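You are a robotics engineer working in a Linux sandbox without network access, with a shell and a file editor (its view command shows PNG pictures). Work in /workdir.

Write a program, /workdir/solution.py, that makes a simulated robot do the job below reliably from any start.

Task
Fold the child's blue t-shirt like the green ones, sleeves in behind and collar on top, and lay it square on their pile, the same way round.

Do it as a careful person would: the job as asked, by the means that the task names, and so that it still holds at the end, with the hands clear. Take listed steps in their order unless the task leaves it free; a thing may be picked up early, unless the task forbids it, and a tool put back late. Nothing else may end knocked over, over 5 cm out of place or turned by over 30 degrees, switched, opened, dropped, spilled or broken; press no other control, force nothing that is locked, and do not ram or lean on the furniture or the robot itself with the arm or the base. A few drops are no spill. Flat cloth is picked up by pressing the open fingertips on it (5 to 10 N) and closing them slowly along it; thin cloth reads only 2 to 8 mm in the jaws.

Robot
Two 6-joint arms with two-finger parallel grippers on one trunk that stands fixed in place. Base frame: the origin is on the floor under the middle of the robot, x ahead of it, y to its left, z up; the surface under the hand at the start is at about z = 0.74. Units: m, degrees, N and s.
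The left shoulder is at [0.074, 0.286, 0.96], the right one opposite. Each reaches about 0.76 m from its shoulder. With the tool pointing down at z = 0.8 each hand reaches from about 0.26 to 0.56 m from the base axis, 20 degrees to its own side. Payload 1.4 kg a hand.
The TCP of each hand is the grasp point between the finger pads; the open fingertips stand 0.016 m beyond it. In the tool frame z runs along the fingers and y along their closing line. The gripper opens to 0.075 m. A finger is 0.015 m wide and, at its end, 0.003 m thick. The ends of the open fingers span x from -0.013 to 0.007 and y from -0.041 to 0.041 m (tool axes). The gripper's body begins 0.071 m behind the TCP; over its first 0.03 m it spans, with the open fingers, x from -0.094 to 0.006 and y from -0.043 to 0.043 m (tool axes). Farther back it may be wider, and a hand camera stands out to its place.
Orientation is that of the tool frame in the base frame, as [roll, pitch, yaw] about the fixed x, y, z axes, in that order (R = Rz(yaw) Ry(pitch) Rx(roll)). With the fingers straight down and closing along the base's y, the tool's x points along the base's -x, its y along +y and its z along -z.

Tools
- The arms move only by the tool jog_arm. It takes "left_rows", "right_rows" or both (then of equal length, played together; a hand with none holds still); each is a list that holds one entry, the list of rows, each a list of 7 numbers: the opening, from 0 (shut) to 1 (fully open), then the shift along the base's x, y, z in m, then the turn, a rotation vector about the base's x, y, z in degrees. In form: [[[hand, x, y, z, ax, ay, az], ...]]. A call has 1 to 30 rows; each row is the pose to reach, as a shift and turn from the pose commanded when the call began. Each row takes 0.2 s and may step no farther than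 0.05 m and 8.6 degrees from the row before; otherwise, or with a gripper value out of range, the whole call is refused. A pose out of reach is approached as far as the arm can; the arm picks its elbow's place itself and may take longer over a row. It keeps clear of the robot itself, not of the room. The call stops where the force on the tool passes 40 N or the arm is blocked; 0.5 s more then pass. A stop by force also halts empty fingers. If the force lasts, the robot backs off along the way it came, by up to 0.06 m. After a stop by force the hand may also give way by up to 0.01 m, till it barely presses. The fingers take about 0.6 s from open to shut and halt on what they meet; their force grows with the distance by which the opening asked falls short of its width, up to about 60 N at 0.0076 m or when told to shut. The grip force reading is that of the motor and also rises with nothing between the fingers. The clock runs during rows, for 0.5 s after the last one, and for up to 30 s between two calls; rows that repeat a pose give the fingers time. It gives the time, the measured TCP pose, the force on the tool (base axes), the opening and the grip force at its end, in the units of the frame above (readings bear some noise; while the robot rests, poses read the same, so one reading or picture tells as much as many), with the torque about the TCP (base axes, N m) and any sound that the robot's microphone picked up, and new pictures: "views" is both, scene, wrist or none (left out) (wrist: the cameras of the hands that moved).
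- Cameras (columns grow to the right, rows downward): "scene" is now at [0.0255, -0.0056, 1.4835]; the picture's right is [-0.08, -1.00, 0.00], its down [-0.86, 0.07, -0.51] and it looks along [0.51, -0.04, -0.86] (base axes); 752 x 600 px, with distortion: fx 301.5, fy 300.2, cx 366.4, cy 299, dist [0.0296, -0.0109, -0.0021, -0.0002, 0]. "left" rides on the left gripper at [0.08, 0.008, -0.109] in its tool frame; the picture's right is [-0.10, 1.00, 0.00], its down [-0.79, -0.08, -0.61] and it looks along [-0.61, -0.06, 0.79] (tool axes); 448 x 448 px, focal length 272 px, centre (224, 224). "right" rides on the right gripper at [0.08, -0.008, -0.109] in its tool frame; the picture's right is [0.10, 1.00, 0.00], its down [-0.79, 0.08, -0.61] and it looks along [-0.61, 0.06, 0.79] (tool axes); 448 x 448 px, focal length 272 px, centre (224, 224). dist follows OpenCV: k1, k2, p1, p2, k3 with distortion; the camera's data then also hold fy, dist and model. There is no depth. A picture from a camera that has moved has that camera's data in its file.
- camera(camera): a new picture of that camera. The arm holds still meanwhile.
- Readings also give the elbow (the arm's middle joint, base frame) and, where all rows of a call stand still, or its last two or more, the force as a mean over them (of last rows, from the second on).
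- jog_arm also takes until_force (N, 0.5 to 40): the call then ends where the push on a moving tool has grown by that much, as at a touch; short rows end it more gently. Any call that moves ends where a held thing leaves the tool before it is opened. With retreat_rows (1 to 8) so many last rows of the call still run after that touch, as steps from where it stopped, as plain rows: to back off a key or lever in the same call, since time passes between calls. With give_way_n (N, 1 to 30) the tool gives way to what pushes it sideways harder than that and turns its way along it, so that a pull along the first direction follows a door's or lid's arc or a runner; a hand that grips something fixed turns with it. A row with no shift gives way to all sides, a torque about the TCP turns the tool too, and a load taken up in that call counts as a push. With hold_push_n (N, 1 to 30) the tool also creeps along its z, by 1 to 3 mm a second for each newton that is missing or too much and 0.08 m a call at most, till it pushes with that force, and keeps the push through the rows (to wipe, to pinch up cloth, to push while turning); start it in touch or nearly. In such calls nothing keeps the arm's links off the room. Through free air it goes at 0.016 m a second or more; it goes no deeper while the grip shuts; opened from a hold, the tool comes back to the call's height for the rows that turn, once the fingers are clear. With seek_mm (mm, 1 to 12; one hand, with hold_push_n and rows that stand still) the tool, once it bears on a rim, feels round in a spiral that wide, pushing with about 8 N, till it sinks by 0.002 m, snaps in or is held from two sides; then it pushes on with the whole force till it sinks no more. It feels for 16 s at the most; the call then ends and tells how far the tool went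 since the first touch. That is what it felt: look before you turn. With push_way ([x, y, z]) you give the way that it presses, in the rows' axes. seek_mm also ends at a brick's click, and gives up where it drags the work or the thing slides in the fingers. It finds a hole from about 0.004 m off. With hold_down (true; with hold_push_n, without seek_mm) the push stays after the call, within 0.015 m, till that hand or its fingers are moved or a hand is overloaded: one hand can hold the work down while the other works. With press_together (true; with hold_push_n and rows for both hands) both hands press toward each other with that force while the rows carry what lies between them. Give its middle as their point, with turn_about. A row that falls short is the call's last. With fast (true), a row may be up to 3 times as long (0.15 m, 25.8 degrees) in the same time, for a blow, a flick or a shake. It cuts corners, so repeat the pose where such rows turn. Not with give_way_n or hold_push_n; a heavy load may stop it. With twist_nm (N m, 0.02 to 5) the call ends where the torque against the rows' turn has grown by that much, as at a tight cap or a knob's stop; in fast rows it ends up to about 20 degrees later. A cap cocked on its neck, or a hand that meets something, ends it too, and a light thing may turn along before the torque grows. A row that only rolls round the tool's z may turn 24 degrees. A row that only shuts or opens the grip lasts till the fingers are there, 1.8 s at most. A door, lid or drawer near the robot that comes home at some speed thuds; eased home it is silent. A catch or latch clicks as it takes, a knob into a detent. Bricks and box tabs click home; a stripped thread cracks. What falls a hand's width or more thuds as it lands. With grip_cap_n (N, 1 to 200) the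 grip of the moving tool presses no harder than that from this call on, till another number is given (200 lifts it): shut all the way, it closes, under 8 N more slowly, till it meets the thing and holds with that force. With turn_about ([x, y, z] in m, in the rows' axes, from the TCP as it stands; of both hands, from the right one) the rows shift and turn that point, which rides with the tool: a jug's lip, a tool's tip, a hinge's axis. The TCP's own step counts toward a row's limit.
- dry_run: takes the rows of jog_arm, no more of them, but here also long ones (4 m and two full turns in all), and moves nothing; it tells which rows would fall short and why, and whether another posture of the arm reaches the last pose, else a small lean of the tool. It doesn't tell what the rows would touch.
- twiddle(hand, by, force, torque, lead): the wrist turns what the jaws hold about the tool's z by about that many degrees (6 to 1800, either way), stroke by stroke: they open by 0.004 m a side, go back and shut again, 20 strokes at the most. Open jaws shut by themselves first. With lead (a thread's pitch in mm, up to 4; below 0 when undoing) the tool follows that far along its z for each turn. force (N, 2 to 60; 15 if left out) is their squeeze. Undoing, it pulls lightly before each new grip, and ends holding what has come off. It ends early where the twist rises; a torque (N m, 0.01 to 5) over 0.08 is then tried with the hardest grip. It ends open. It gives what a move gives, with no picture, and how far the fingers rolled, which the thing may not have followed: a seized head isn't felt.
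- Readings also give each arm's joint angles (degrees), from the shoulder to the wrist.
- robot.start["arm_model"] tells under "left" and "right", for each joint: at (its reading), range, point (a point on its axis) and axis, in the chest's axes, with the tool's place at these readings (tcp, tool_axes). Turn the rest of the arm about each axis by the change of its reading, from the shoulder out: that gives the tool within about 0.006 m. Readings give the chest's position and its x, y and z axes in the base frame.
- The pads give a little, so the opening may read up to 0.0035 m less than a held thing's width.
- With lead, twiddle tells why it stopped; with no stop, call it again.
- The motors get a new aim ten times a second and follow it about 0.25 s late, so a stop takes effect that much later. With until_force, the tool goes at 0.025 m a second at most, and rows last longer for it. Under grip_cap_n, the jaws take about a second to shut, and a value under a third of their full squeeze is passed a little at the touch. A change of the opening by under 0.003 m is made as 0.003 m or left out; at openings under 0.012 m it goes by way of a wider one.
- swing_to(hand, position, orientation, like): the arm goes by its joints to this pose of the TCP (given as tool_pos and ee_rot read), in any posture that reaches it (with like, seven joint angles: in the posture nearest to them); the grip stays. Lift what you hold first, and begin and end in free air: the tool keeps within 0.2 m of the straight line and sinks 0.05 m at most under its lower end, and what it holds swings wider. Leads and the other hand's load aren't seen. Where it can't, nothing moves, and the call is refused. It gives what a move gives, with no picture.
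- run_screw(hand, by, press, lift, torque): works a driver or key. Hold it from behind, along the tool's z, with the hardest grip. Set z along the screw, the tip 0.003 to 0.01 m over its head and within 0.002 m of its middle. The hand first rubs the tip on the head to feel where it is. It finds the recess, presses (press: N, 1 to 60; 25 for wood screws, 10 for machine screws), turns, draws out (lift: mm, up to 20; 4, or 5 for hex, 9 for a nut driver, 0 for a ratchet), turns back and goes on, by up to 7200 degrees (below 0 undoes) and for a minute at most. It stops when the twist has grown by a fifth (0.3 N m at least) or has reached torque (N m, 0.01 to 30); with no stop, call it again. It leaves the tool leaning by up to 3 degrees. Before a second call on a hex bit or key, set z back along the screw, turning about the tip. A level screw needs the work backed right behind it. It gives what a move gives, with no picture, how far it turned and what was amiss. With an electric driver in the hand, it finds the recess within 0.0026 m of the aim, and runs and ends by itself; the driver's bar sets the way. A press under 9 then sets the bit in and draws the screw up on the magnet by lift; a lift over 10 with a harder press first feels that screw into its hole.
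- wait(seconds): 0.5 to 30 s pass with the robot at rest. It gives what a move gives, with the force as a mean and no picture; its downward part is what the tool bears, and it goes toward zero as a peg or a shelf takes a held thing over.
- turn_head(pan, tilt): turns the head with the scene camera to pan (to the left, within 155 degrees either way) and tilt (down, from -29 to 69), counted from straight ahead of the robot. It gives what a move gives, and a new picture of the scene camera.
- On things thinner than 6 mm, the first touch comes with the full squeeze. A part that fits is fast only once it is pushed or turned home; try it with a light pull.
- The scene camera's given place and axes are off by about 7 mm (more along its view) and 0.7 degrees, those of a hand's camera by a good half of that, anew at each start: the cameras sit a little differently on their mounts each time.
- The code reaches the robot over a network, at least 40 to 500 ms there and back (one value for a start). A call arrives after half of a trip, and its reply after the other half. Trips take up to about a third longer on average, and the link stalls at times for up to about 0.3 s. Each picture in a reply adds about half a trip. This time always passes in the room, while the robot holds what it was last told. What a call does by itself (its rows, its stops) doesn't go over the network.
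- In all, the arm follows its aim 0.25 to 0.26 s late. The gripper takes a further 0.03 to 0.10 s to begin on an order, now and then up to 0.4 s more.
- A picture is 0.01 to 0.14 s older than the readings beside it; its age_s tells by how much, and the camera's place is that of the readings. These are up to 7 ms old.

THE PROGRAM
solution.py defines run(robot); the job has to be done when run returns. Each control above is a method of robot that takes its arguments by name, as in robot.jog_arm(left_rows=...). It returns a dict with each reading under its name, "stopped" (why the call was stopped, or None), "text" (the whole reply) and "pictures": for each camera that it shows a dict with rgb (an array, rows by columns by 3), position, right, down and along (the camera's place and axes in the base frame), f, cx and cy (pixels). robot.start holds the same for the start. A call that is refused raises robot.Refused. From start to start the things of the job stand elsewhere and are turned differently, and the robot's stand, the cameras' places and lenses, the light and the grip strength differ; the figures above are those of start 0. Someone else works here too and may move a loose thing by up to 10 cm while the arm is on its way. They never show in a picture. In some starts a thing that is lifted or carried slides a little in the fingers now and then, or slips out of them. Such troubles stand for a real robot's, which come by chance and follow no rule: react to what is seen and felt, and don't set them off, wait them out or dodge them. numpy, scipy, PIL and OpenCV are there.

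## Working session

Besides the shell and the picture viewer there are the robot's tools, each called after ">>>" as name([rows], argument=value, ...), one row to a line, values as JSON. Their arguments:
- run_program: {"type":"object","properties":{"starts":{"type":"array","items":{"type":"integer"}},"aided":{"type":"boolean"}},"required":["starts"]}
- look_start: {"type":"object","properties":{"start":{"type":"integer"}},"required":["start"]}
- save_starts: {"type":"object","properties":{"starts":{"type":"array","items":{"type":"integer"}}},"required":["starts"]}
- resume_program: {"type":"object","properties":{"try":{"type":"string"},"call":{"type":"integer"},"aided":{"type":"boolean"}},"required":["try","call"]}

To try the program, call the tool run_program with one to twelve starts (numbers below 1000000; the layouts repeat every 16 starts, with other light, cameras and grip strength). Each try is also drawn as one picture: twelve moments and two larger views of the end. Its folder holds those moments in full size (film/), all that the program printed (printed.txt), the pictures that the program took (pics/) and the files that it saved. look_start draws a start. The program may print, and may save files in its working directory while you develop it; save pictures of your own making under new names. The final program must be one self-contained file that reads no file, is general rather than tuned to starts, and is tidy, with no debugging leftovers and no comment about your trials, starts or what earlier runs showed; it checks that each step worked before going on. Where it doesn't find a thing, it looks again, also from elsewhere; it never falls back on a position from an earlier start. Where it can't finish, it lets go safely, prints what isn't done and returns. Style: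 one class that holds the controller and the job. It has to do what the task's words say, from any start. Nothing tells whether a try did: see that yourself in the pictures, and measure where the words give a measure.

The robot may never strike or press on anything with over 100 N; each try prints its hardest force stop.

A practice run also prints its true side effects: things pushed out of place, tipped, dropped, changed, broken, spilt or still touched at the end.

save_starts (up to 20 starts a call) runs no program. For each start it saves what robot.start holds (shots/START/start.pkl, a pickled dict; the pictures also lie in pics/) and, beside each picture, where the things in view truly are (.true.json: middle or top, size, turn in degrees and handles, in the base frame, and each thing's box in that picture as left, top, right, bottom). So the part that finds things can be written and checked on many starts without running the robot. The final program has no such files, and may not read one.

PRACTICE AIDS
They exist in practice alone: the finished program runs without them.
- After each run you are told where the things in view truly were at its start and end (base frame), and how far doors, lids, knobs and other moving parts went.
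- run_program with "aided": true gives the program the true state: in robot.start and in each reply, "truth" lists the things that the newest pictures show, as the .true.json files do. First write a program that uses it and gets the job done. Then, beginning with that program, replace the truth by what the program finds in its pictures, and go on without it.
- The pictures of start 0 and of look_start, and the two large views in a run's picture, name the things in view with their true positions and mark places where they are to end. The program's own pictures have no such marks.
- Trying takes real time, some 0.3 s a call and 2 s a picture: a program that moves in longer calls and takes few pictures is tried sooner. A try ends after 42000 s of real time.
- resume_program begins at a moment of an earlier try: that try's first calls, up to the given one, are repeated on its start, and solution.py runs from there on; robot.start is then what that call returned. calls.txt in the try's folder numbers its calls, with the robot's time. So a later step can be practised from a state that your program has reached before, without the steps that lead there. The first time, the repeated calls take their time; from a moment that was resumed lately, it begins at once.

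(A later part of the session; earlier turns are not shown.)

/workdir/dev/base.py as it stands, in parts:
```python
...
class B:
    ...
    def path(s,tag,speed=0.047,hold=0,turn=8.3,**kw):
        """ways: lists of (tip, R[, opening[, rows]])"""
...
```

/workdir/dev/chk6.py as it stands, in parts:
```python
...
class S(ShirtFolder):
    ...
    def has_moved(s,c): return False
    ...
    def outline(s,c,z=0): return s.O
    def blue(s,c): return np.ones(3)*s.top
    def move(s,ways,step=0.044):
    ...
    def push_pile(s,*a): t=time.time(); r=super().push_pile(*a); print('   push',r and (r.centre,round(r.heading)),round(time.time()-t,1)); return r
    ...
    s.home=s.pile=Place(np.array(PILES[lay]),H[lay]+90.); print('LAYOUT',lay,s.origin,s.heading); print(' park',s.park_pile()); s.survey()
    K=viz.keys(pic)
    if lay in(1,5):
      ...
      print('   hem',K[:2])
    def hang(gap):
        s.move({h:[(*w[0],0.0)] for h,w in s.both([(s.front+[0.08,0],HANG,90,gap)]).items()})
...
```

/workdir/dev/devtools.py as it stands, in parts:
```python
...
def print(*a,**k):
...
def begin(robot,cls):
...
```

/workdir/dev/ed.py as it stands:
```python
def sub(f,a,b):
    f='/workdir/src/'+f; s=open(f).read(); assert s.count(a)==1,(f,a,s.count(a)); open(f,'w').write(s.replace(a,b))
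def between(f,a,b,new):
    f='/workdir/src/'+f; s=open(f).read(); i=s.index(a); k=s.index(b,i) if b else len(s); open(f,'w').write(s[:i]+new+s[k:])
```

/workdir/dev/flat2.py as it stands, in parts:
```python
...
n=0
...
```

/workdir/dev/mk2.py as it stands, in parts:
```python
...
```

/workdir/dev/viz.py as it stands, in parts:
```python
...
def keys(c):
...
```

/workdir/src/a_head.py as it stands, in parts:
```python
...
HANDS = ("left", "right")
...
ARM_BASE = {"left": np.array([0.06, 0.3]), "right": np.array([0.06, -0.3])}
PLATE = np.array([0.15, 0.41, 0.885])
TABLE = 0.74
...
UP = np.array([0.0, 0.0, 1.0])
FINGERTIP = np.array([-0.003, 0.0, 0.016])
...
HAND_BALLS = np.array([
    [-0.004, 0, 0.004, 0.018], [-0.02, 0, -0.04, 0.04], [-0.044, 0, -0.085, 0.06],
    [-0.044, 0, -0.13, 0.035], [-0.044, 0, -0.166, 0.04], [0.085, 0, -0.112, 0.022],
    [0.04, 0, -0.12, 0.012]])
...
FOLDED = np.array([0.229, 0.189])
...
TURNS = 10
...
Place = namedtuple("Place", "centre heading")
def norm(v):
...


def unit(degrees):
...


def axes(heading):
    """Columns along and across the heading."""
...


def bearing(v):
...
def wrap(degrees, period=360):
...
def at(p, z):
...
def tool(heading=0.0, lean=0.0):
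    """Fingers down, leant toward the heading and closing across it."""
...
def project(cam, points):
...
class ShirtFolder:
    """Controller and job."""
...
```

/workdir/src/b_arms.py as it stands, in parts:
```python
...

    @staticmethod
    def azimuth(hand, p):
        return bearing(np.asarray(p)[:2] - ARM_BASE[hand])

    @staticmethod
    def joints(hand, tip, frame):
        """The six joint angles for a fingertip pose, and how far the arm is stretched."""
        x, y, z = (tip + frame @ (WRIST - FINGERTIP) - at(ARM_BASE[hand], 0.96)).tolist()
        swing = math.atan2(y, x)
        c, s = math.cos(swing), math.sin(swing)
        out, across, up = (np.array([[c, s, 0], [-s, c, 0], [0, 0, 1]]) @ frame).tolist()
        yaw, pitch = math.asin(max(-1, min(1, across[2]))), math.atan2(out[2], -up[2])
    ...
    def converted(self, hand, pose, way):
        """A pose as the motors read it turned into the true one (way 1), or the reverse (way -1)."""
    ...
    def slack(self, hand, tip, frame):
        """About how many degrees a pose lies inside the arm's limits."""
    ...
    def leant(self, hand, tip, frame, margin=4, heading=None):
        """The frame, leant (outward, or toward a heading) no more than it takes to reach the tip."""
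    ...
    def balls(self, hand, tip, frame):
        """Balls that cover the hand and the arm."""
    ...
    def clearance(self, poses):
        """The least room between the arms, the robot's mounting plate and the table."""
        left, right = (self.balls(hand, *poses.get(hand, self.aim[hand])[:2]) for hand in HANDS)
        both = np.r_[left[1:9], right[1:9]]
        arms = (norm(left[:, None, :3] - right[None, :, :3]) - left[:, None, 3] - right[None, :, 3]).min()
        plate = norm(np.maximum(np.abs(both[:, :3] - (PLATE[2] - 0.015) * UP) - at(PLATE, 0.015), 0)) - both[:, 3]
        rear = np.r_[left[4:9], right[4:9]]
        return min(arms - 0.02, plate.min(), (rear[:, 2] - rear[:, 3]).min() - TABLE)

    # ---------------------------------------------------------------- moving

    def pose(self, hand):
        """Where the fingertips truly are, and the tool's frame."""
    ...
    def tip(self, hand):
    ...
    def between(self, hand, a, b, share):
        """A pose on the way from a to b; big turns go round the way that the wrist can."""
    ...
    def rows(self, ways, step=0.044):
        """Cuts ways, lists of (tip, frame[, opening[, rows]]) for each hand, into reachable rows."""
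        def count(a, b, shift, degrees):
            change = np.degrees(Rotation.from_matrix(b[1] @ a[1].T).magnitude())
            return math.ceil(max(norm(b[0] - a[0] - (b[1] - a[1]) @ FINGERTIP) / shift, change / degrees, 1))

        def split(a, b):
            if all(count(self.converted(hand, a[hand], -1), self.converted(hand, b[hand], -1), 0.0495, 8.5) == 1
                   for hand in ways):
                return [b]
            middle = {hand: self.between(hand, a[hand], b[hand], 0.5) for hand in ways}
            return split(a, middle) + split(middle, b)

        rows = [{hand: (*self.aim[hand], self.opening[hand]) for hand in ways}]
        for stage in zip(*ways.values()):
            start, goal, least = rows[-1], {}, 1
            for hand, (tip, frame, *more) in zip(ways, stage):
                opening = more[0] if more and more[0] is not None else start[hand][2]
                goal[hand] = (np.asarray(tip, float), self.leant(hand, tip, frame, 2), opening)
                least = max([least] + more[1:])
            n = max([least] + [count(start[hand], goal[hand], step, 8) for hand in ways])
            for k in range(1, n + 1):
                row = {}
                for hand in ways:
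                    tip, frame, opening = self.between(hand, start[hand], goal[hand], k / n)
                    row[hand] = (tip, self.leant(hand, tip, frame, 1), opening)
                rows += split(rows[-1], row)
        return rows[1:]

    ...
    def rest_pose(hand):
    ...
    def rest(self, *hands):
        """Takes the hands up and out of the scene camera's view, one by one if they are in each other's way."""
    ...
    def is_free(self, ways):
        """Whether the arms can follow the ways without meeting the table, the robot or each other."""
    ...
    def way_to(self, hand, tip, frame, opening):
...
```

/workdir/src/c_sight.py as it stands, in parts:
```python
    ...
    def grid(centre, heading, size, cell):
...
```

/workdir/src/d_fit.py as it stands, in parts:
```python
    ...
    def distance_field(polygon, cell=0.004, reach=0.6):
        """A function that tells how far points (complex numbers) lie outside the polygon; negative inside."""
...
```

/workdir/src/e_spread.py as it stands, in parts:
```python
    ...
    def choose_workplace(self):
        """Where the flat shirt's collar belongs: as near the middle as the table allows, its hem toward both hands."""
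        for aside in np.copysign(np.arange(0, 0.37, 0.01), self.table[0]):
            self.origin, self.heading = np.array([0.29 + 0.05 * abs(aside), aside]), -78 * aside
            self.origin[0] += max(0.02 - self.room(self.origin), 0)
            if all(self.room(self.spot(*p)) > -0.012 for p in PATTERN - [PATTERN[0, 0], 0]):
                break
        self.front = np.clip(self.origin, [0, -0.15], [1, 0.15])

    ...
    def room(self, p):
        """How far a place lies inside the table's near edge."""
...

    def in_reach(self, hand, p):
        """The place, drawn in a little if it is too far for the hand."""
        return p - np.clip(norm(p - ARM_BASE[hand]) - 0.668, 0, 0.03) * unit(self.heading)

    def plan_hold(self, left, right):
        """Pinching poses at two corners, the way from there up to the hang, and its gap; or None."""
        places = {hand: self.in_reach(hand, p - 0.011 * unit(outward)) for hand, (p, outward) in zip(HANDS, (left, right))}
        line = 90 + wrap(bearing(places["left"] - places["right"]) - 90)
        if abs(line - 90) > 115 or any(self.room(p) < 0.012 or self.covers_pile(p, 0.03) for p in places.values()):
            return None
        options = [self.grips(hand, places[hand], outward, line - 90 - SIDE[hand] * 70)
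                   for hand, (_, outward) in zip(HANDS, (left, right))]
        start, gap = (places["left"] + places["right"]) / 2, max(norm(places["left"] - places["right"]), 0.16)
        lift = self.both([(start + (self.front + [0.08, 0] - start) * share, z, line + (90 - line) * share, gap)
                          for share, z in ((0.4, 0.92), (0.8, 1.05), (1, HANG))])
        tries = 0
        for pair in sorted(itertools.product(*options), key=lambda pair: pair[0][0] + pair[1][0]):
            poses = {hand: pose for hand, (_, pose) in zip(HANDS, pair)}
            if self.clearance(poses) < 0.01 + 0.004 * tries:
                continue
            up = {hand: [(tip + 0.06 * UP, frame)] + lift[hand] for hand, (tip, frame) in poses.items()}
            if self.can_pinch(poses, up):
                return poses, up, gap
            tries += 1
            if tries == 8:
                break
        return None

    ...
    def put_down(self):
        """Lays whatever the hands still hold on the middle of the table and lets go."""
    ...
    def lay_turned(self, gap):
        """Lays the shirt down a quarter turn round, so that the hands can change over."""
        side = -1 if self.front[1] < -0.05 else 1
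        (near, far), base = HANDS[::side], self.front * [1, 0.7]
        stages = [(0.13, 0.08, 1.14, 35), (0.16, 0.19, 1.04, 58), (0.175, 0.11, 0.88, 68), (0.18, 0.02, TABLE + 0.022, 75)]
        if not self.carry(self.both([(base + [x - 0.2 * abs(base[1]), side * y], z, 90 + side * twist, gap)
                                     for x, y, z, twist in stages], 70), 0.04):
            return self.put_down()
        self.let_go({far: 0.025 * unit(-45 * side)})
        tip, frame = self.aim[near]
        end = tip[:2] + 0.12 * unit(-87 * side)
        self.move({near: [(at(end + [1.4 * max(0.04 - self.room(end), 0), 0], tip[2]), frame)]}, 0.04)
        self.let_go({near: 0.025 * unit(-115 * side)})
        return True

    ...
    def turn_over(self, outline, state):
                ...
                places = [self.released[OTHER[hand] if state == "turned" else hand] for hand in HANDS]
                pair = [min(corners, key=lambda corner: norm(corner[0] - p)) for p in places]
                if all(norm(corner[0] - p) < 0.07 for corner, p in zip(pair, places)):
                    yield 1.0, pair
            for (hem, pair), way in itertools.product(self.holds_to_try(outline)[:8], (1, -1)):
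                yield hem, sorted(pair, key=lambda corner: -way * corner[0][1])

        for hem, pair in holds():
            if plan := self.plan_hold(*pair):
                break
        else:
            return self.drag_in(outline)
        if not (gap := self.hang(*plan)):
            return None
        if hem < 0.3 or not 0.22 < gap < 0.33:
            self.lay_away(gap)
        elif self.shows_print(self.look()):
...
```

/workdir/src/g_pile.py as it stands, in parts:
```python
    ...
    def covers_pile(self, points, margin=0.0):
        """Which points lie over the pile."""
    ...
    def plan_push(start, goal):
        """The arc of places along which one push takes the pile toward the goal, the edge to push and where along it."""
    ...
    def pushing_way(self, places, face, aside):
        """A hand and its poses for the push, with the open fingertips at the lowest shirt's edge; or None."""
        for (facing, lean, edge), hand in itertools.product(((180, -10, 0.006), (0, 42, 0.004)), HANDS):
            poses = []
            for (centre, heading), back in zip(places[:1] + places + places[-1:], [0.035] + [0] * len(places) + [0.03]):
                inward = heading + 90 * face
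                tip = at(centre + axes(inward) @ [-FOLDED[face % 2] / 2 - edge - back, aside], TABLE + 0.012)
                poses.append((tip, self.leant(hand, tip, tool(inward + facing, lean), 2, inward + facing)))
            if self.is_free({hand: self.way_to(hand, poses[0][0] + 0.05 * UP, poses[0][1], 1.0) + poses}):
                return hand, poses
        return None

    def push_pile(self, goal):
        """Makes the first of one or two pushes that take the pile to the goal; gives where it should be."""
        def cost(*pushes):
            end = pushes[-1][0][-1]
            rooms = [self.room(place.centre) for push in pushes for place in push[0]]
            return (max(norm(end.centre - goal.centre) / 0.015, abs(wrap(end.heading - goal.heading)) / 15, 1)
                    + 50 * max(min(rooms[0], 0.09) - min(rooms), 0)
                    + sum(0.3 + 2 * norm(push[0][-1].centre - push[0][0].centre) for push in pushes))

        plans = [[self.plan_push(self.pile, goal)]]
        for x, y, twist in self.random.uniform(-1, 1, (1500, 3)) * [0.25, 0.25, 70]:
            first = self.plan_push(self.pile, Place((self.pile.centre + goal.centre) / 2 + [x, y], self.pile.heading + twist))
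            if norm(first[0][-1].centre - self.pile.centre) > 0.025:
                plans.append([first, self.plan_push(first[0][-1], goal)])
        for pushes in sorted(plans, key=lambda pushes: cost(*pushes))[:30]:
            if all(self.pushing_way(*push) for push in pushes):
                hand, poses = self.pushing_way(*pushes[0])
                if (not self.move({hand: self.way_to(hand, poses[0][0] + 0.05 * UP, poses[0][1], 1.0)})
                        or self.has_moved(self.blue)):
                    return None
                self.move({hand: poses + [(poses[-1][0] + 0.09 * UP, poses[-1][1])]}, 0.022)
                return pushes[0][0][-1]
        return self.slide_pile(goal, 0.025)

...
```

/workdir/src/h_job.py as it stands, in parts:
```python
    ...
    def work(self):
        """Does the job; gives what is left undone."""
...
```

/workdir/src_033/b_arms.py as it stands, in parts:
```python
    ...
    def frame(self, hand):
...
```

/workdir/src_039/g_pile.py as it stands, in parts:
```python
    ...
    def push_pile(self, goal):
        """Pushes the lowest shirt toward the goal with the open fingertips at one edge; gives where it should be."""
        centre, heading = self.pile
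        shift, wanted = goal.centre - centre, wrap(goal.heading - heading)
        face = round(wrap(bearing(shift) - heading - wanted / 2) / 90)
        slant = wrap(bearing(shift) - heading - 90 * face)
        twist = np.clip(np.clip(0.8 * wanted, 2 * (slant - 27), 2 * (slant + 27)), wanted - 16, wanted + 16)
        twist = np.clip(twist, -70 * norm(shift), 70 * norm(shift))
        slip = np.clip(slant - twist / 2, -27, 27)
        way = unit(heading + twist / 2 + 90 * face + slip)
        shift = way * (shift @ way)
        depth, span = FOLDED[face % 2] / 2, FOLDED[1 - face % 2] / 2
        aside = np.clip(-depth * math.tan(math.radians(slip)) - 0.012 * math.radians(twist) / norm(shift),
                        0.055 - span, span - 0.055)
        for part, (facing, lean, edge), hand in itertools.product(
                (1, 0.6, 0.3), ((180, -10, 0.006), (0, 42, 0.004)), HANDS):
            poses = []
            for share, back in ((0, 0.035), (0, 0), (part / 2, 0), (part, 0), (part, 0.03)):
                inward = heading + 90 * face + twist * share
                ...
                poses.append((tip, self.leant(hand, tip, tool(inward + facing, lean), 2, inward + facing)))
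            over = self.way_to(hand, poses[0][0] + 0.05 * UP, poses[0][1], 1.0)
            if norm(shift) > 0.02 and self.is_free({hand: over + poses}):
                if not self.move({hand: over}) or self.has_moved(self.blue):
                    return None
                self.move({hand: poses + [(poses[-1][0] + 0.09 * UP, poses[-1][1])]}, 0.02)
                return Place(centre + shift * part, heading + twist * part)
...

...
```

```bash
cd /workdir && cat > /tmp/e.py <<'E'
exec(open('/workdir/dev/ed.py').read())
sub('b_arms.py','''        left, right = (self.balls(hand, *poses.get(hand, self.aim[hand])[:2]) for hand in HANDS)
''','''        left, right = (self.balls(hand, at(tip, max(tip[2], TABLE)), frame)
                       for hand, (tip, frame, *_) in {**self.aim, **poses}.items())
''')
sub('e_spread.py','0.29 + 0.05 * abs(aside)','0.29 + 0.09 * abs(aside)')
between('e_spread.py','''    def in_reach(''','''        options = [self.grips''','''    def pinching_place(self, hand, outline, corner):
        """A place just inside the corner, or as near to it as the hand and the table reach; or None."""
        wanted = corner[0] - 0.011 * unit(corner[1])
        places = self.grid(wanted, 0, (0.08, 0.08), 0.002).reshape(-1, 2)
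        inset = -self.distance_field(outline, 0.002)(places @ [1, 1j])
        fit = ((inset > 0.003) & (norm(places - ARM_BASE[hand]) < 0.66) & (self.room(places) > 0.012)
               & ~self.covers_pile(places, 0.03))
        return places[fit][np.argmin((norm(places - wanted) + 0.5 * inset)[fit])] if fit.any() else None

    def plan_hold(self, outline, left, right):
        """Pinching poses at two corners, the way from there up to the hang, and its gap; or None."""
        places = {hand: self.pinching_place(hand, outline, corner) for hand, corner in zip(HANDS, (left, right))}
        if any(p is None for p in places.values()):
            return None
        line = 90 + wrap(bearing(places["left"] - places["right"]) - 90)
        if abs(line - 90 + self.heading) > 115:
            return None
''')
sub('e_spread.py','self.plan_hold(*pair)','self.plan_hold(outline, *pair)')
sub('e_spread.py','if self.clearance(poses) < 0.01 + 0.004 * tries:','if self.clearance(poses) < 0.006 + 0.004 * tries:')
sub('e_spread.py','HANDS[::side], self.front * [1, 0.7]','HANDS[::side], np.array([0.29, 0.7 * self.front[1]])')
sub('e_spread.py','[x - 0.2 * abs(base[1]), side * y]','[x, side * y]')
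E
python /tmp/e.py; python - <<'E'
s=open('/workdir/dev/chk6.py').read()
s=s.replace("    def blue(s,c)","    def plan_hold(s,a,b): return super().plan_hold(s.O if s.real else np.array([[0.1,-.5],[.9,-.5],[.9,.5],[.1,.5]]),a,b)\n    def blue(s,c)").replace("    K=viz.keys(pic)","    K=viz.keys(pic); s.real=True").replace("    def hang(gap)","    s.real=False\n    def hang(gap)")
open('/workdir/dev/chk6.py','w').write(s)
E
python dev/chk6.py 1 5 4
```

```text
LAYOUT 1 [ 0.322 -0.36 ] 28.08
 park True
   hold 0.0 [ 0.477 -0.158] [ 0.417 -0.417] True
   hold 0.0 [ 0.417 -0.417] [ 0.477 -0.158] False
   hold 0.0 [ 0.506 -0.205] [ 0.417 -0.417] True
   hold 0.0 [ 0.417 -0.417] [ 0.506 -0.205] False
   hold 0.0 [ 0.477 -0.158] [ 0.359 -0.375] True
   hold 0.0 [ 0.359 -0.375] [ 0.477 -0.158] False
   hem [[ 0.421 -0.296  0.741]
 [ 0.435 -0.23   0.741]]
 lay 0.45
   rehold False
 lay 0.28
   rehold True
 turned
   swap {'left': array([ 0.605, -0.089]), 'right': array([ 0.426, -0.041])} True
 flap [0.403 0.148] [0.403 0.035] True [('right', array([0.403, 0.035]))]
 flap [0.075 0.197] [ 0.05  -0.011] True [('right', array([ 0.05 , -0.011]))]
 flap [ 0.402 -0.148] [ 0.402 -0.035] True [('right', array([ 0.392, -0.035]))]
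 flap [ 0.092 -0.233] [0.067 0.047] True [('right', array([0.067, 0.047]))]
 collar 28.08037923601819
   slide () (array([ 0.352, -0.344]), 28)
   BAD ['carry', 'draw_on', 'stack'] -0.001 4 [('left', array([ 0.24, -0.32,  0.82])), ('right', array([ 0.31, -0.45,  0.82]))]
   BAD ['let_go', 'draw_on', 'stack'] -0.017 4 [('left', array([ 0.22, -0.3 ,  0.83])), ('right', array([ 0.31, -0.47,  0.83]))]
 stack True
   push (array([ 0.28 , -0.413]), 5) 1.0
   push (array([ 0.139, -0.626]), -34) 1.0
 return True Place(centre=array([ 0.137, -0.625]), heading=-44.0) 202
LAYOUT 5 [0.316 0.29 ] -22.619999999999997
   slide () (array([0.693, 0.284]), 41)
   slide () (array([0.57 , 0.607]), -23)
 park True
   hold 0.0 [0.337 0.3  ] [0.561 0.203] True
   hold 0.0 [0.561 0.203] [0.337 0.3  ] False
   hold 0.0 [0.337 0.3  ] [0.585 0.245] False
   hold 0.0 [0.585 0.245] [0.337 0.3  ] False
   hold 0.0 [0.337 0.3  ] [0.601 0.276] False
   hold 0.0 [0.601 0.276] [0.337 0.3  ] False
   hem [[0.477 0.247 0.741]
 [0.411 0.257 0.741]]
 lay 0.45
   rehold False
 lay 0.28
   rehold True
 turned
   swap {'left': array([0.373, 0.041]), 'right': array([0.605, 0.089])} True
 flap [0.403 0.148] [0.403 0.035] True [('left', array([0.393, 0.035]))]
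 flap [0.093 0.232] [ 0.068 -0.046] True [('left', array([ 0.068, -0.046]))]
 flap [ 0.402 -0.148] [ 0.402 -0.035] True [('right', array([ 0.344, -0.075]))]
 flap [ 0.128 -0.215] [0.103 0.029] True [('left', array([0.103, 0.029]))]
 collar -22.61962076410517
   slide () (array([0.347, 0.277]), -23)
   BAD ['let_go', 'draw_on', 'stack'] -0.003 17 [('left', array([0.3, 0.4, 0.8])), ('right', array([0.22, 0.22, 0.8 ]))]
 stack True
   slide (0.025,) (array([ 0.67, -0.06]), 74)
   push (array([ 0.67, -0.06]), 74) 10.5
 return True Place(centre=array([ 0.67, -0.06]), heading=74.0) 210
LAYOUT 4 [0.327 0.   ] -0.0
   slide () (array([ 0.49, -0.39]), 0)
 park True
 lay 0.45
   rehold True
 lay 0.28
   rehold True
 turned
   swap {'left': array([ 0.35 , -0.064]), 'right': array([ 0.605, -0.016])} True
   BAD ['carry', 'fold_over', '<module>'] -0.009 4 [('left', array([0.72, 0.04, 0.75]))]
   BAD ['let_go', 'fold_over', '<module>'] -0.017 2 [('left', array([0.72, 0.  , 0.76]))]
 flap [0.403 0.148] [0.403 0.035] True [('left', array([0.393, 0.035]))]
 flap [0.093 0.232] [ 0.068 -0.046] True [('left', array([ 0.068, -0.046]))]
   BAD ['carry', 'fold_over', '<module>'] -0.008 4 [('right', array([ 0.72, -0.04,  0.75]))]
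   BAD ['let_go', 'fold_over', '<module>'] -0.012 2 [('right', array([ 0.72, -0.  ,  0.76]))]
 flap [ 0.402 -0.148] [ 0.402 -0.035] True [('right', array([ 0.392, -0.035]))]
 flap [ 0.092 -0.233] [0.067 0.047] True [('right', array([0.067, 0.047]))]
 collar 0.00037923585199450827
   slide () (array([0.361, 0.   ]), 0)
 stack True
   push (array([ 0.49 , -0.297]), -2) 1.1
 return True Place(centre=array([ 0.49 , -0.297]), heading=-3.0) 194
```

```bash
cd /workdir && cat > /tmp/e.py <<'E'
exec(open('/workdir/dev/ed.py').read())
sub('b_arms.py','''    # ---------------------------------------------------------------- moving
''','''    @staticmethod
    def nudged(tip, frame):
        """A tip in the air, shifted a little where the hand would graze the table or the mounting plate."""
        centres, radii = tip + (HAND_BALLS[2:, :3] - FINGERTIP) @ frame.T, HAND_BALLS[2:, 3]
        apart = norm(np.maximum(np.abs(centres[:, 1:] - [0, PLATE[2] - 0.015]) - [PLATE[1], 0.015], 0))
        ahead = (PLATE[0] + np.sqrt(np.abs(radii ** 2 - apart ** 2)) - centres[:, 0])[apart < radii].max(initial=0)
        up = TABLE - (centres[2:, 2] - radii[2:]).min()
        return tip + np.clip([ahead, 0, up], 0, 0.02) * (tip[2] > TABLE + 0.005)

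    # ---------------------------------------------------------------- moving
''')
sub('b_arms.py','''                    row[hand] = (tip, self.leant(hand, tip, frame, 1), opening)
''','''                    frame = self.leant(hand, tip, frame, 1)
                    row[hand] = (self.nudged(tip, frame), frame, opening)
''')
E
python /tmp/e.py; python dev/chk6.py 1 4 | grep BAD; python - <<'E'
import sys; sys.path.insert(0,'/workdir/dev'); from lib import *
j.table=(45,0.25); j.aim={h:j.rest_pose(h) for h in HANDS}
pl,face,aside=j.plan_push(Place(np.array([0.347,0.277]),-23),Place(np.array([0.67,-0.06]),74)); print(face,aside)
for c,h in pl:
    inward=h+90*face; tip=at(c+axes(inward)@[-FOLDED[face%2]/2-0.005,aside],TABLE+0.012); o=[]
    for hand in HANDS:
        for fa,le in((180,-10),(0,42)):
            f=j.leant(hand,tip,tool(inward+fa,le),2,inward+fa); o.append((round(j.slack(hand,tip,f)),round(float(j.clearance({hand:(tip,f)})),3)))
    print(c,round(h),round(inward),tip,o)
E
```

```text
   BAD ['carry', 'draw_on', 'stack'] -0.0 4 [('left', array([ 0.24, -0.32,  0.82])), ('right', array([ 0.31, -0.45,  0.82]))]
   BAD ['let_go', 'draw_on', 'stack'] -0.0 4 [('left', array([ 0.24, -0.3 ,  0.8 ])), ('right', array([ 0.31, -0.47,  0.8 ]))]
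-1 -0.0645
[0.347 0.277] -23 -113 [0.327 0.394 0.752] [(50, 0.13), (2, 0.09), (3, -0.044), (-60, 0.092)]
[0.347 0.193] -9 -99 [0.299 0.302 0.752] [(34, 0.099), (3, 0.057), (3, 0.037), (-48, 0.08)]
[0.367 0.112] 5 -85 [0.295 0.206 0.752] [(18, 0.08), (22, 0.026), (3, 0.084), (-28, 0.092)]
[0.406 0.038] 18 -72 [0.313 0.112 0.752] [(-10, 0.042), (19, 0.026), (4, 0.088), (-3, 0.127)]
[ 0.461 -0.025] 32 -58 [0.354 0.025 0.752] [(-44, 0.087), (33, 0.026), (31, 0.113), (3, 0.057)]
[ 0.53  -0.073] 46 -44 [ 0.414 -0.05   0.752] [(-61, 0.125), (58, 0.026), (27, 0.131), (26, 0.026)]
[ 0.609 -0.102] 60 -30 [ 0.49  -0.108  0.752] [(-47, 0.132), (38, 0.026), (2, 0.125), (43, 0.026)]
```

```bash
cd /workdir && cat > /tmp/e.py <<'E'
exec(open('/workdir/dev/ed.py').read())
sub('g_pile.py','''            if self.is_free({hand: self.way_to(hand, poses[0][0] + 0.05 * UP, poses[0][1], 1.0) + poses}):
                return hand, poses
''','''            over = self.way_to(hand, poses[0][0] + 0.05 * UP, poses[0][1], 1.0)
            if all(self.slack(hand, *pose) > 0 for pose in poses) and self.is_free({hand: over + poses}):
                return hand, over, poses
''')
sub('g_pile.py','''                hand, poses = self.pushing_way(*pushes[0])
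                if (not self.move({hand: self.way_to(hand, poses[0][0] + 0.05 * UP, poses[0][1], 1.0)})
                        or self.has_moved(self.blue)):
''','''                hand, over, poses = self.pushing_way(*pushes[0])
                if not self.move({hand: over}) or self.has_moved(self.blue):
''')
sub('g_pile.py','A hand and its poses for the push, with the open fingertips at the lowest shirt\'s edge; or None.','A hand, its way there and its poses with the open fingertips at the lowest shirt\'s edge; or None.')
sub('g_pile.py','cost(*pushes))[:30]','cost(*pushes))[:200]')
E
python /tmp/e.py; python dev/chk6.py 5 | tail -4; python - <<'E'
import sys; sys.path.insert(0,'/workdir/dev'); from lib import *
j.table=(45,0.25); j.aim={h:j.rest_pose(h) for h in HANDS}
class R:
    Refused=KeyError
    def dry_run(**k): return {'text':''}
j.robot=R; j.pile=Place(np.array([0.347,0.277]),-23); pw=j.pushing_way; n=[0]
def f(*a):
    r=pw(*a); n[0]+=1
    if n[0]<25: print(a[0][0],a[0][-1],a[1:],r and r[0])
    return r
j.pushing_way=f; j.move=lambda *a:False; j.push_pile(Place(np.array([0.67,-0.06]),74))
E
```

```text
 stack True
   push (array([0.346, 0.202]), 2) 5.5
   push (array([ 0.67, -0.06]), 60) 1.0
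 return True Place(centre=array([ 0.67, -0.06]), heading=74.0) 222
Place(centre=array([0.347, 0.277]), heading=np.float64(-23.0)) Place(centre=array([0.407, 0.221]), heading=np.float64(-9.21534359680868)) (0, np.float64(0.022994937444186125)) None
Place(centre=array([0.347, 0.277]), heading=np.float64(-23.0)) Place(centre=array([0.465, 0.183]), heading=np.float64(-0.3501647736063944)) (0, np.float64(0.026945754016465602)) None
Place(centre=array([0.347, 0.277]), heading=np.float64(-23.0)) Place(centre=array([0.462, 0.191]), heading=np.float64(0.05048995143629398)) (0, np.float64(0.02055899342712203)) None
Place(centre=array([0.347, 0.277]), heading=np.float64(-23.0)) Place(centre=array([0.501, 0.156]), heading=np.float64(0.7748436101146581)) (0, np.float64(0.03293916110689602)) None
Place(centre=array([0.347, 0.277]), heading=np.float64(-23.0)) Place(centre=array([0.382, 0.264]), heading=np.float64(-14.20438388656846)) (0, np.float64(-0.0445)) None
Place(centre=array([0.347, 0.277]), heading=np.float64(-23.0)) Place(centre=array([0.422, 0.234]), heading=np.float64(-4.649694928953885)) (0, np.float64(-0.011244393581566467)) None
Place(centre=array([0.347, 0.277]), heading=np.float64(-23.0)) Place(centre=array([0.435, 0.223]), heading=np.float64(0.7874070242388989)) (0, np.float64(-0.005648559769025827)) None
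Place(centre=array([0.347, 0.277]), heading=np.float64(-23.0)) Place(centre=array([0.482, 0.181]), heading=np.float64(6.143483992272621)) (0, np.float64(0.021937288550422325)) None
Place(centre=array([0.347, 0.277]), heading=np.float64(-23.0)) Place(centre=array([0.447, 0.215]), heading=np.float64(0.44940589738926207)) (0, np.float64(0.0010660880363946718)) None
Place(centre=array([0.347, 0.277]), heading=np.float64(-23.0)) Place(centre=array([0.521, 0.146]), heading=np.float64(3.0283059387222977)) (0, np.float64(0.0332746100772322)) None
Place(centre=array([0.347, 0.277]), heading=np.float64(-23.0)) Place(centre=array([0.523, 0.144]), heading=np.float64(3.009998099933057)) (0, np.float64(0.0338151224463083)) None
Place(centre=array([0.347, 0.277]), heading=np.float64(-23.0)) Place(centre=array([0.489, 0.181]), heading=np.float64(-4.340668429622202)) (0, np.float64(0.020146621098656066)) None
Place(centre=array([0.347, 0.277]), heading=np.float64(-23.0)) Place(centre=array([0.397, 0.26 ]), heading=np.float64(-10.463369164995898)) (0, np.float64(-0.0445)) None
Place(centre=array([0.347, 0.277]), heading=np.float64(-23.0)) Place(centre=array([0.397, 0.261]), heading=np.float64(-9.116777271225663)) (0, np.float64(-0.0445)) None
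Place(centre=array([0.347, 0.277]), heading=np.float64(-23.0)) Place(centre=array([0.427, 0.241]), heading=np.float64(-2.8367649432634465)) (0, np.float64(-0.02472755249940741)) None
Place(centre=array([0.347, 0.277]), heading=np.float64(-23.0)) Place(centre=array([0.407, 0.258]), heading=np.float64(-8.344359573734923)) (0, np.float64(-0.0445)) None
Place(centre=array([0.347, 0.277]), heading=np.float64(-23.0)) Place(centre=array([0.412, 0.258]), heading=np.float64(-6.421565936304049)) (0, np.float64(-0.0445)) None
Place(centre=array([0.347, 0.277]), heading=np.float64(-23.0)) Place(centre=array([0.413, 0.258]), heading=np.float64(-5.902343244567152)) (0, np.float64(-0.0445)) None
Place(centre=array([0.347, 0.277]), heading=np.float64(-23.0)) Place(centre=array([0.539, 0.149]), heading=np.float64(9.860313003928013)) (0, np.float64(0.028545878949658574)) None
Place(centre=array([0.347, 0.277]), heading=np.float64(-23.0)) Place(centre=array([0.419, 0.257]), heading=np.float64(-4.392333166396487)) (0, np.float64(-0.0445)) None
Place(centre=array([0.347, 0.277]), heading=np.float64(-23.0)) Place(centre=array([0.419, 0.258]), heading=np.float64(-2.7565879185761624)) (0, np.float64(-0.0445)) None
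Place(centre=array([0.347, 0.277]), heading=np.float64(-23.0)) Place(centre=array([0.539, 0.157]), heading=np.float64(13.182079821931609)) (0, np.float64(0.0248946675835343)) None
Place(centre=array([0.347, 0.277]), heading=np.float64(-23.0)) Place(centre=array([0.452, 0.236]), heading=np.float64(-1.8387433759485248)) (0, np.float64(-0.021325080749591982)) None
Place(centre=array([0.347, 0.277]), heading=np.float64(-23.0)) Place(centre=array([0.479, 0.215]), heading=np.float64(10.549173622034708)) (0, np.float64(-0.008442789257995242)) None
```

```bash
cd /workdir && cat >> src/h_job.py <<'E'

    def run(self):
        """Does the job, ends with the hands empty and clear, and prints what isn't done."""
        try:
            undone = self.work()
        except self.robot.Refused as refusal:
            undone = [f"the job was broken off, as the robot refused a call: {refusal}"]
            self.aim = {hand: self.pose(hand) for hand in HANDS}
            self.put_down()
        self.rest(*HANDS)
        for line in undone:
            print("Not done:", line)
E
cat > src/z_run.py <<'E'


def run(robot):
    ShirtFolder(robot).run()
E
cat > dev/u5.py <<'E'
import traceback
class J(ShirtFolder):
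    def plan_hold(j,O,a,b):
        r=super().plan_hold(O,a,b); K=getattr(j.robot,'K',np.zeros((5,3))); print('   plan',a[0],b[0],bool(r),[int(np.argmin(norm(K[:,:2]-c[0]))) for c in (a,b)],[round(float(norm(K[:,:2]-c[0]).min()),3) for c in (a,b)]); return r
    def calibrate(j):
        super().calibrate(); print('CAL',j.camera_error*1000,j.joint_error)
    def show_hand(j,h):
        r=super().show_hand(h); j.__dict__.setdefault('background',{})[h]=r; return r
    def choose_workplace(j):
        super().choose_workplace(); print('TABLE',j.table,j.origin,j.heading)
        for h,r in j.background.items(): print('RES',h,np.array([norm(project(j.cam,t+f@pt)-px) for po,pt,px in r for t,f in[j.converted(h,po,1)]]).round(1))
def logged(name,args=False):
    f=getattr(ShirtFolder,name)
    def g(j,*a):
        r=f(j,*a); print(name.upper(),[x for x in a if not callable(x) and (not isinstance(x,np.ndarray) or x.size<4)] if args else '',r if not isinstance(r,np.ndarray) else r.shape); return r
    setattr(J,name,g)
for n in('turn_over','fit_flat','fold_sides','fold_collar','measure','is_neat','lies_square','stack','draw_on','fetch_pile','return_pile','sight_pile','drag_in'): logged(n)
for n in('fold_over','push_pile','slide_pile'): logged(n,True)
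def run(robot):
    global ATTEMPTS,TURNS
    ATTEMPTS=1; TURNS=7; j=begin(robot,J)
    try: j.run(); print('END',j.pile,j.home)
    except Exception: print(traceback.format_exc())
E
sed -i "s/f.write(' '.join(map(str,a))+'\\\\n')/f.write(re.sub(r'np.float64\\\\((-?\\\\d+\\\\.\\\\d{1,3})\\\\d*\\\\)',r'\\\\1',' '.join(map(str,a))).replace('array','')+'\\\\n')/" dev/devtools.py; sed -n 4,6p dev/devtools.py; python dev/mk2.py u5.py; python dev/chk4.py 0 'runs/035_start56/p001*' 2>&1 | tail -20
```

```text
def print(*a,**k):
    with open('log.txt','a') as f: f.write(re.sub(r'np.float64\((-?\d+\.\d{1,3})\d*\)',r'\1',' '.join(map(str,a))).replace('array','')+'\n')
class Tap:
   plan [ 0.463 -0.003] [ 0.631 -0.206] True [4, 3] [0.039, 0.044]
pinch<hang t=174.7 w=24 |l [ 0.469 -0.012  0.76 ] e[0 0 0] F[0 0 0] w37.5 |r [ 0.621 -0.201  0.76 ] e[0 0 0] F[ 0 -1  0] w37.5
pinch<hang t=177.6 w=24 |l [ 0.458 -0.003  0.73 ] e[0 0 0] F[0 0 0] w4.0 |r [ 0.606 -0.204  0.729] e[0 0 0] F[ 0 -1  0] w4.0
hang<turn_over t=181.7 w=24 |l [0.37  0.122 1.19 ] e[0 0 0] F[0 0 0] w4.0 |r [ 0.37  -0.122  1.19 ] e[0 0 0] F[ 0 -1  0] w4.0
lay_away<turn_over t=187.4 w=24 |l [0.69  0.14  0.758] e[0 0 0] F[0 0 0] w4.0 |r [ 0.69  -0.14   0.758] e[0 0 0] F[ 0 -1  0] w4.0
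let_go<lay_away t=192.7 w=24 |l [0.2  0.55 0.98] e[0 0 0] F[0 0 0] w16.5 |r [ 0.2  -0.55  0.98] e[0 0 0] F[ 0 -1  0] w16.5
TURN_OVER  None
SIGHT_PILE  Place(centre=([ 0.508, -0.493]), heading=-5.868)
   plan [ 0.463 -0.003] [ 0.631 -0.206] True [4, 3] [0.039, 0.044]
pinch<hang t=197.2 w=27 |l [ 0.469 -0.012  0.76 ] e[0 0 0] F[0 0 0] w37.5 |r [ 0.621 -0.201  0.76 ] e[0 0 0] F[ 0 -1  0] w37.5
pinch<hang t=200.1 w=27 |l [ 0.458 -0.003  0.73 ] e[0 0 0] F[0 0 0] w4.0 |r [ 0.606 -0.204  0.729] e[0 0 0] F[ 0 -1  0] w4.0
hang<turn_over t=204.2 w=27 |l [0.37  0.122 1.19 ] e[0 0 0] F[0 0 0] w4.0 |r [ 0.37  -0.122  1.19 ] e[0 0 0] F[ 0 -1  0] w4.0
lay_away<turn_over t=209.9 w=28 |l [0.69  0.14  0.758] e[0 0 0] F[0 0 0] w4.0 |r [ 0.69  -0.14   0.758] e[0 0 0] F[ 0 -1  0] w4.0
let_go<lay_away t=215.2 w=28 |l [0.2  0.55 0.98] e[0 0 0] F[0 0 0] w16.5 |r [ 0.2  -0.55  0.98] e[0 0 0] F[ 0 -1  0] w16.5
TURN_OVER  None
SIGHT_PILE  Place(centre=([ 0.508, -0.493]), heading=-5.875)
RETURN_PILE  True
Not done: the shirt is not folded, and not on the pile
END Place(centre=([ 0.508, -0.493]), heading=-5.875) Place(centre=([ 0.509, -0.494]), heading=-3.094)
 ok 215.20000000000002
```

>>> run_program(starts=[64,65,66,67,68,69,71,73,74,75,76,78], aided=true)

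```text
start 64: the program ran to its end; ended at 352 s after 177 calls; force stops 0; side effects: none; picture: runs/040_start64/film.png
truly, at the start (base frame, m): blue t-shirt middle [0.461, -0.023, 0.766], its own corners (two of the hem, then the upper outer ends) [[0.478, -0.031, 0.741], [0.449, 0.029, 0.741], [0.431, 0.067, 0.745], [0.52, -0.102, 0.741]], the middle of its top edge [0.471, 0.092, 0.741], 24% lying open; folded green t-shirt middle [0.497, -0.509, 0.771], turned -76.0 degrees; folded green t-shirt middle [0.496, -0.5, 0.75], turned -78.0 degrees
truly, at the end (base frame, m): blue t-shirt middle [0.514, -0.507, 0.796], its own corners (two of the hem, then the upper outer ends) [[0.585, -0.448, 0.797], [0.609, -0.509, 0.796], [0.552, -0.516, 0.787], [0.533, -0.563, 0.803]], the middle of its top edge [0.61, -0.466, 0.784], 25% lying open; folded green t-shirt middle [0.505, -0.498, 0.771], turned -71.0 degrees; folded green t-shirt middle [0.511, -0.492, 0.75], turned -73.0 degrees

start 65: the program ran to its end; ended at 337 s after 173 calls; force stops 0; side effects: none; picture: runs/040_start65/film.png
truly, at the start (base frame, m): blue t-shirt middle [0.412, -0.279, 0.766], its own corners (two of the hem, then the upper outer ends) [[0.421, -0.296, 0.741], [0.435, -0.23, 0.741], [0.443, -0.189, 0.745], [0.412, -0.378, 0.741]], the middle of its top edge [0.49, -0.194, 0.741], 24% lying open; folded green t-shirt middle [0.137, -0.625, 0.771], turned -134.0 degrees; folded green t-shirt middle [0.138, -0.622, 0.75], turned -137.0 degrees
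truly, at the end (base frame, m): blue t-shirt middle [0.491, -0.273, 0.746], its own corners (two of the hem, then the upper outer ends) [[0.614, -0.042, 0.761], [0.72, -0.255, 0.746], [0.424, -0.436, 0.753], [0.304, -0.152, 0.747]], the middle of its top edge [0.318, -0.37, 0.742], 83% lying open; folded green t-shirt middle [0.137, -0.625, 0.771], turned -134.0 degrees; folded green t-shirt middle [0.138, -0.622, 0.75], turned -137.0 degrees

start 66: the program ran to its end; ended at 375 s after 193 calls; force stops 0; side effects: none; picture: runs/040_start66/film.png
truly, at the start (base frame, m): blue t-shirt middle [0.554, -0.13, 0.766], its own corners (two of the hem, then the upper outer ends) [[0.568, -0.143, 0.741], [0.559, -0.077, 0.741], [0.553, -0.035, 0.745], [0.586, -0.224, 0.741]], the middle of its top edge [0.599, -0.024, 0.741], 24% lying open; folded green t-shirt middle [0.497, -0.482, 0.771], turned -81.0 degrees; folded green t-shirt middle [0.497, -0.474, 0.75], turned -84.0 degrees
truly, at the end (base frame, m): blue t-shirt middle [0.495, -0.493, 0.796], its own corners (two of the hem, then the upper outer ends) [[0.582, -0.455, 0.803], [0.567, -0.538, 0.803], [0.515, -0.54, 0.791], [0.501, -0.535, 0.805]], the middle of its top edge [0.599, -0.457, 0.806], 25% lying open; folded green t-shirt middle [0.486, -0.489, 0.771], turned -80.0 degrees; folded green t-shirt middle [0.489, -0.479, 0.75], turned -82.0 degrees

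start 67: the program ran to its end; ended at 350 s after 201 calls; force stops 0; side effects: none; picture: runs/040_start67/film.png
truly, at the start (base frame, m): blue t-shirt middle [0.488, 0.094, 0.766], its own corners (two of the hem, then the upper outer ends) [[0.507, 0.095, 0.741], [0.452, 0.134, 0.741], [0.418, 0.158, 0.745], [0.579, 0.054, 0.741]], the middle of its top edge [0.441, 0.199, 0.741], 24% lying open; folded green t-shirt middle [0.537, -0.32, 0.771], turned -96.0 degrees; folded green t-shirt middle [0.536, -0.322, 0.75], turned -98.0 degrees
truly, at the end (base frame, m): blue t-shirt middle [0.509, -0.331, 0.796], its own corners (two of the hem, then the upper outer ends) [[0.578, -0.35, 0.791], [0.582, -0.402, 0.792], [0.507, -0.345, 0.787], [0.504, -0.395, 0.802]], the middle of its top edge [0.614, -0.374, 0.784], 25% lying open; folded green t-shirt middle [0.52, -0.329, 0.771], turned -111.0 degrees

start 68: the program ran to its end; ended at 362 s after 191 calls; force stops 0; side effects: none; picture: runs/040_start68/film.png
truly, at the start (base frame, m): blue t-shirt middle [0.497, 0.095, 0.766], its own corners (two of the hem, then the upper outer ends) [[0.516, 0.095, 0.741], [0.462, 0.136, 0.741], [0.429, 0.161, 0.745], [0.586, 0.051, 0.741]], the middle of its top edge [0.453, 0.201, 0.741], 24% lying open; folded green t-shirt middle [0.49, -0.297, 0.771], turned -93.0 degrees; folded green t-shirt middle [0.488, -0.296, 0.75], turned -96.0 degrees
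truly, at the end (base frame, m): blue t-shirt middle [0.468, -0.293, 0.797], its own corners (two of the hem, then the upper outer ends) [[0.552, -0.266, 0.796], [0.581, -0.291, 0.793], [0.477, -0.269, 0.786], [0.46, -0.311, 0.795]], the middle of its top edge [0.563, -0.28, 0.806], 24% lying open; folded green t-shirt middle [0.461, -0.292, 0.771], turned -90.0 degrees; folded green t-shirt middle [0.46, -0.289, 0.75], turned -93.0 degrees

start 69: the program ran to its end; ended at 457 s after 208 calls; force stops 0; side effects: none; picture: runs/040_start69/film.png
truly, at the start (base frame, m): blue t-shirt middle [0.461, 0.237, 0.766], its own corners (two of the hem, then the upper outer ends) [[0.477, 0.247, 0.741], [0.411, 0.257, 0.741], [0.369, 0.263, 0.745], [0.56, 0.242, 0.741]], the middle of its top edge [0.372, 0.31, 0.741], 24% lying open; folded green t-shirt middle [0.667, -0.056, 0.771], turned -16.0 degrees
truly, at the end (base frame, m): blue t-shirt middle [0.796, -0.032, 0.751], its own corners (two of the hem, then the upper outer ends) [[0.907, 0.2, 0.751], [0.94, -0.078, 0.754], [0.719, -0.259, 0.771], [0.698, 0.081, 0.747]], the middle of its top edge [0.725, -0.11, 0.741], 47% lying open

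start 71: the program ran to its end; ended at 354 s after 215 calls; force stops 0; side effects: none; picture: runs/040_start71/film.png
truly, at the start (base frame, m): blue t-shirt middle [0.445, -0.035, 0.766], its own corners (two of the hem, then the upper outer ends) [[0.462, -0.044, 0.741], [0.435, 0.018, 0.741], [0.417, 0.056, 0.745], [0.503, -0.116, 0.741]], the middle of its top edge [0.458, 0.079, 0.741], 24% lying open; folded green t-shirt middle [0.48, -0.357, 0.771], turned -86.0 degrees; folded green t-shirt middle [0.481, -0.352, 0.75], turned -89.0 degrees
truly, at the end (base frame, m): blue t-shirt middle [0.458, -0.347, 0.797], its own corners (two of the hem, then the upper outer ends) [[0.539, -0.295, 0.799], [0.536, -0.331, 0.799], [0.471, -0.402, 0.79], [0.452, -0.319, 0.796]], the middle of its top edge [0.558, -0.306, 0.789], 24% lying open; folded green t-shirt middle [0.468, -0.345, 0.771], turned -75.0 degrees; folded green t-shirt middle [0.472, -0.335, 0.75], turned -79.0 degrees

start 73: the program ran to its end; ended at 339 s after 215 calls; force stops 0; side effects: guest pile was pushed out of place; guest pile was pushed out of place; picture: runs/040_start73/film.png
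truly, at the start (base frame, m): blue t-shirt middle [0.454, -0.022, 0.766], its own corners (two of the hem, then the upper outer ends) [[0.472, -0.027, 0.741], [0.432, 0.027, 0.741], [0.407, 0.06, 0.745], [0.527, -0.089, 0.741]], the middle of its top edge [0.442, 0.092, 0.741], 24% lying open; folded green t-shirt middle [0.462, -0.37, 0.771], turned -86.0 degrees; folded green t-shirt middle [0.462, -0.365, 0.75], turned -89.0 degrees
truly, at the end (base frame, m): blue t-shirt middle [0.488, -0.386, 0.797], its own corners (two of the hem, then the upper outer ends) [[0.497, -0.317, 0.799], [0.51, -0.296, 0.797], [0.482, -0.396, 0.786], [0.459, -0.362, 0.791]], the middle of its top edge [0.499, -0.284, 0.79], 26% lying open; folded green t-shirt middle [0.426, -0.37, 0.75], turned -18.0 degrees; folded green t-shirt middle [0.481, -0.37, 0.771], turned -12.0 degrees

start 74: the program ran to its end; ended at 352 s after 165 calls; force stops 0; side effects: none; picture: runs/040_start74/film.png
truly, at the start (base frame, m): blue t-shirt middle [0.413, -0.151, 0.766], its own corners (two of the hem, then the upper outer ends) [[0.43, -0.157, 0.741], [0.395, -0.1, 0.741], [0.373, -0.065, 0.745], [0.48, -0.224, 0.741]], the middle of its top edge [0.41, -0.036, 0.741], 24% lying open; folded green t-shirt middle [0.451, -0.463, 0.771], turned -85.0 degrees; folded green t-shirt middle [0.451, -0.457, 0.75], turned -87.0 degrees
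truly, at the end (base frame, m): blue t-shirt middle [0.461, -0.466, 0.796], its own corners (two of the hem, then the upper outer ends) [[0.542, -0.445, 0.796], [0.54, -0.495, 0.792], [0.471, -0.447, 0.786], [0.462, -0.502, 0.793]], the middle of its top edge [0.569, -0.456, 0.788], 25% lying open; folded green t-shirt middle [0.47, -0.462, 0.771], turned -82.0 degrees; folded green t-shirt middle [0.471, -0.455, 0.75], turned -85.0 degrees

start 75: the program ran to its end; ended at 362 s after 189 calls; force stops 0; side effects: none; picture: runs/040_start75/film.png
truly, at the start (base frame, m): blue t-shirt middle [0.527, -0.16, 0.766], its own corners (two of the hem, then the upper outer ends) [[0.546, -0.164, 0.741], [0.504, -0.112, 0.741], [0.478, -0.079, 0.745], [0.603, -0.224, 0.741]], the middle of its top edge [0.511, -0.046, 0.741], 24% lying open; folded green t-shirt middle [0.421, -0.469, 0.771], turned -88.0 degrees; folded green t-shirt middle [0.419, -0.465, 0.75], turned -90.0 degrees
truly, at the end (base frame, m): blue t-shirt middle [0.421, -0.469, 0.798], its own corners (two of the hem, then the upper outer ends) [[0.496, -0.413, 0.797], [0.496, -0.453, 0.799], [0.426, -0.496, 0.795], [0.43, -0.457, 0.799]], the middle of its top edge [0.516, -0.454, 0.792], 21% lying open; folded green t-shirt middle [0.426, -0.467, 0.771], turned -84.0 degrees; folded green t-shirt middle [0.431, -0.461, 0.75], turned -87.0 degrees

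start 76: the program ran to its end; ended at 331 s after 172 calls; force stops 0; side effects: none; picture: runs/040_start76/film.png
truly, at the start (base frame, m): blue t-shirt middle [0.433, -0.046, 0.766], its own corners (two of the hem, then the upper outer ends) [[0.452, -0.049, 0.741], [0.407, 0.0, 0.741], [0.378, 0.031, 0.745], [0.513, -0.105, 0.741]], the middle of its top edge [0.409, 0.066, 0.741], 24% lying open; folded green t-shirt middle [0.536, -0.441, 0.771], turned -117.0 degrees; folded green t-shirt middle [0.534, -0.432, 0.75], turned -120.0 degrees
truly, at the end (base frame, m): blue t-shirt middle [0.531, -0.45, 0.796], its own corners (two of the hem, then the upper outer ends) [[0.626, -0.494, 0.783], [0.578, -0.506, 0.802], [0.49, -0.511, 0.796], [0.506, -0.469, 0.806]], the middle of its top edge [0.62, -0.513, 0.792], 27% lying open; folded green t-shirt middle [0.535, -0.442, 0.771], turned -131.0 degrees; folded green t-shirt middle [0.534, -0.434, 0.75], turned -130.0 degrees

start 78: the program ran to its end; ended at 347 s after 184 calls; force stops 0; side effects: none; picture: runs/040_start78/film.png
truly, at the start (base frame, m): blue t-shirt middle [0.441, -0.004, 0.766], its own corners (two of the hem, then the upper outer ends) [[0.458, -0.014, 0.741], [0.434, 0.049, 0.741], [0.419, 0.088, 0.745], [0.494, -0.088, 0.741]], the middle of its top edge [0.461, 0.109, 0.741], 24% lying open; folded green t-shirt middle [0.424, -0.464, 0.771], turned -77.0 degrees; folded green t-shirt middle [0.423, -0.455, 0.75], turned -80.0 degrees
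truly, at the end (base frame, m): blue t-shirt middle [0.428, -0.46, 0.797], its own corners (two of the hem, then the upper outer ends) [[0.503, -0.427, 0.803], [0.513, -0.442, 0.792], [0.441, -0.524, 0.794], [0.467, -0.432, 0.814]], the middle of its top edge [0.532, -0.437, 0.794], 27% lying open; folded green t-shirt middle [0.435, -0.458, 0.771], turned -74.0 degrees; folded green t-shirt middle [0.435, -0.447, 0.75], turned -77.0 degrees
```

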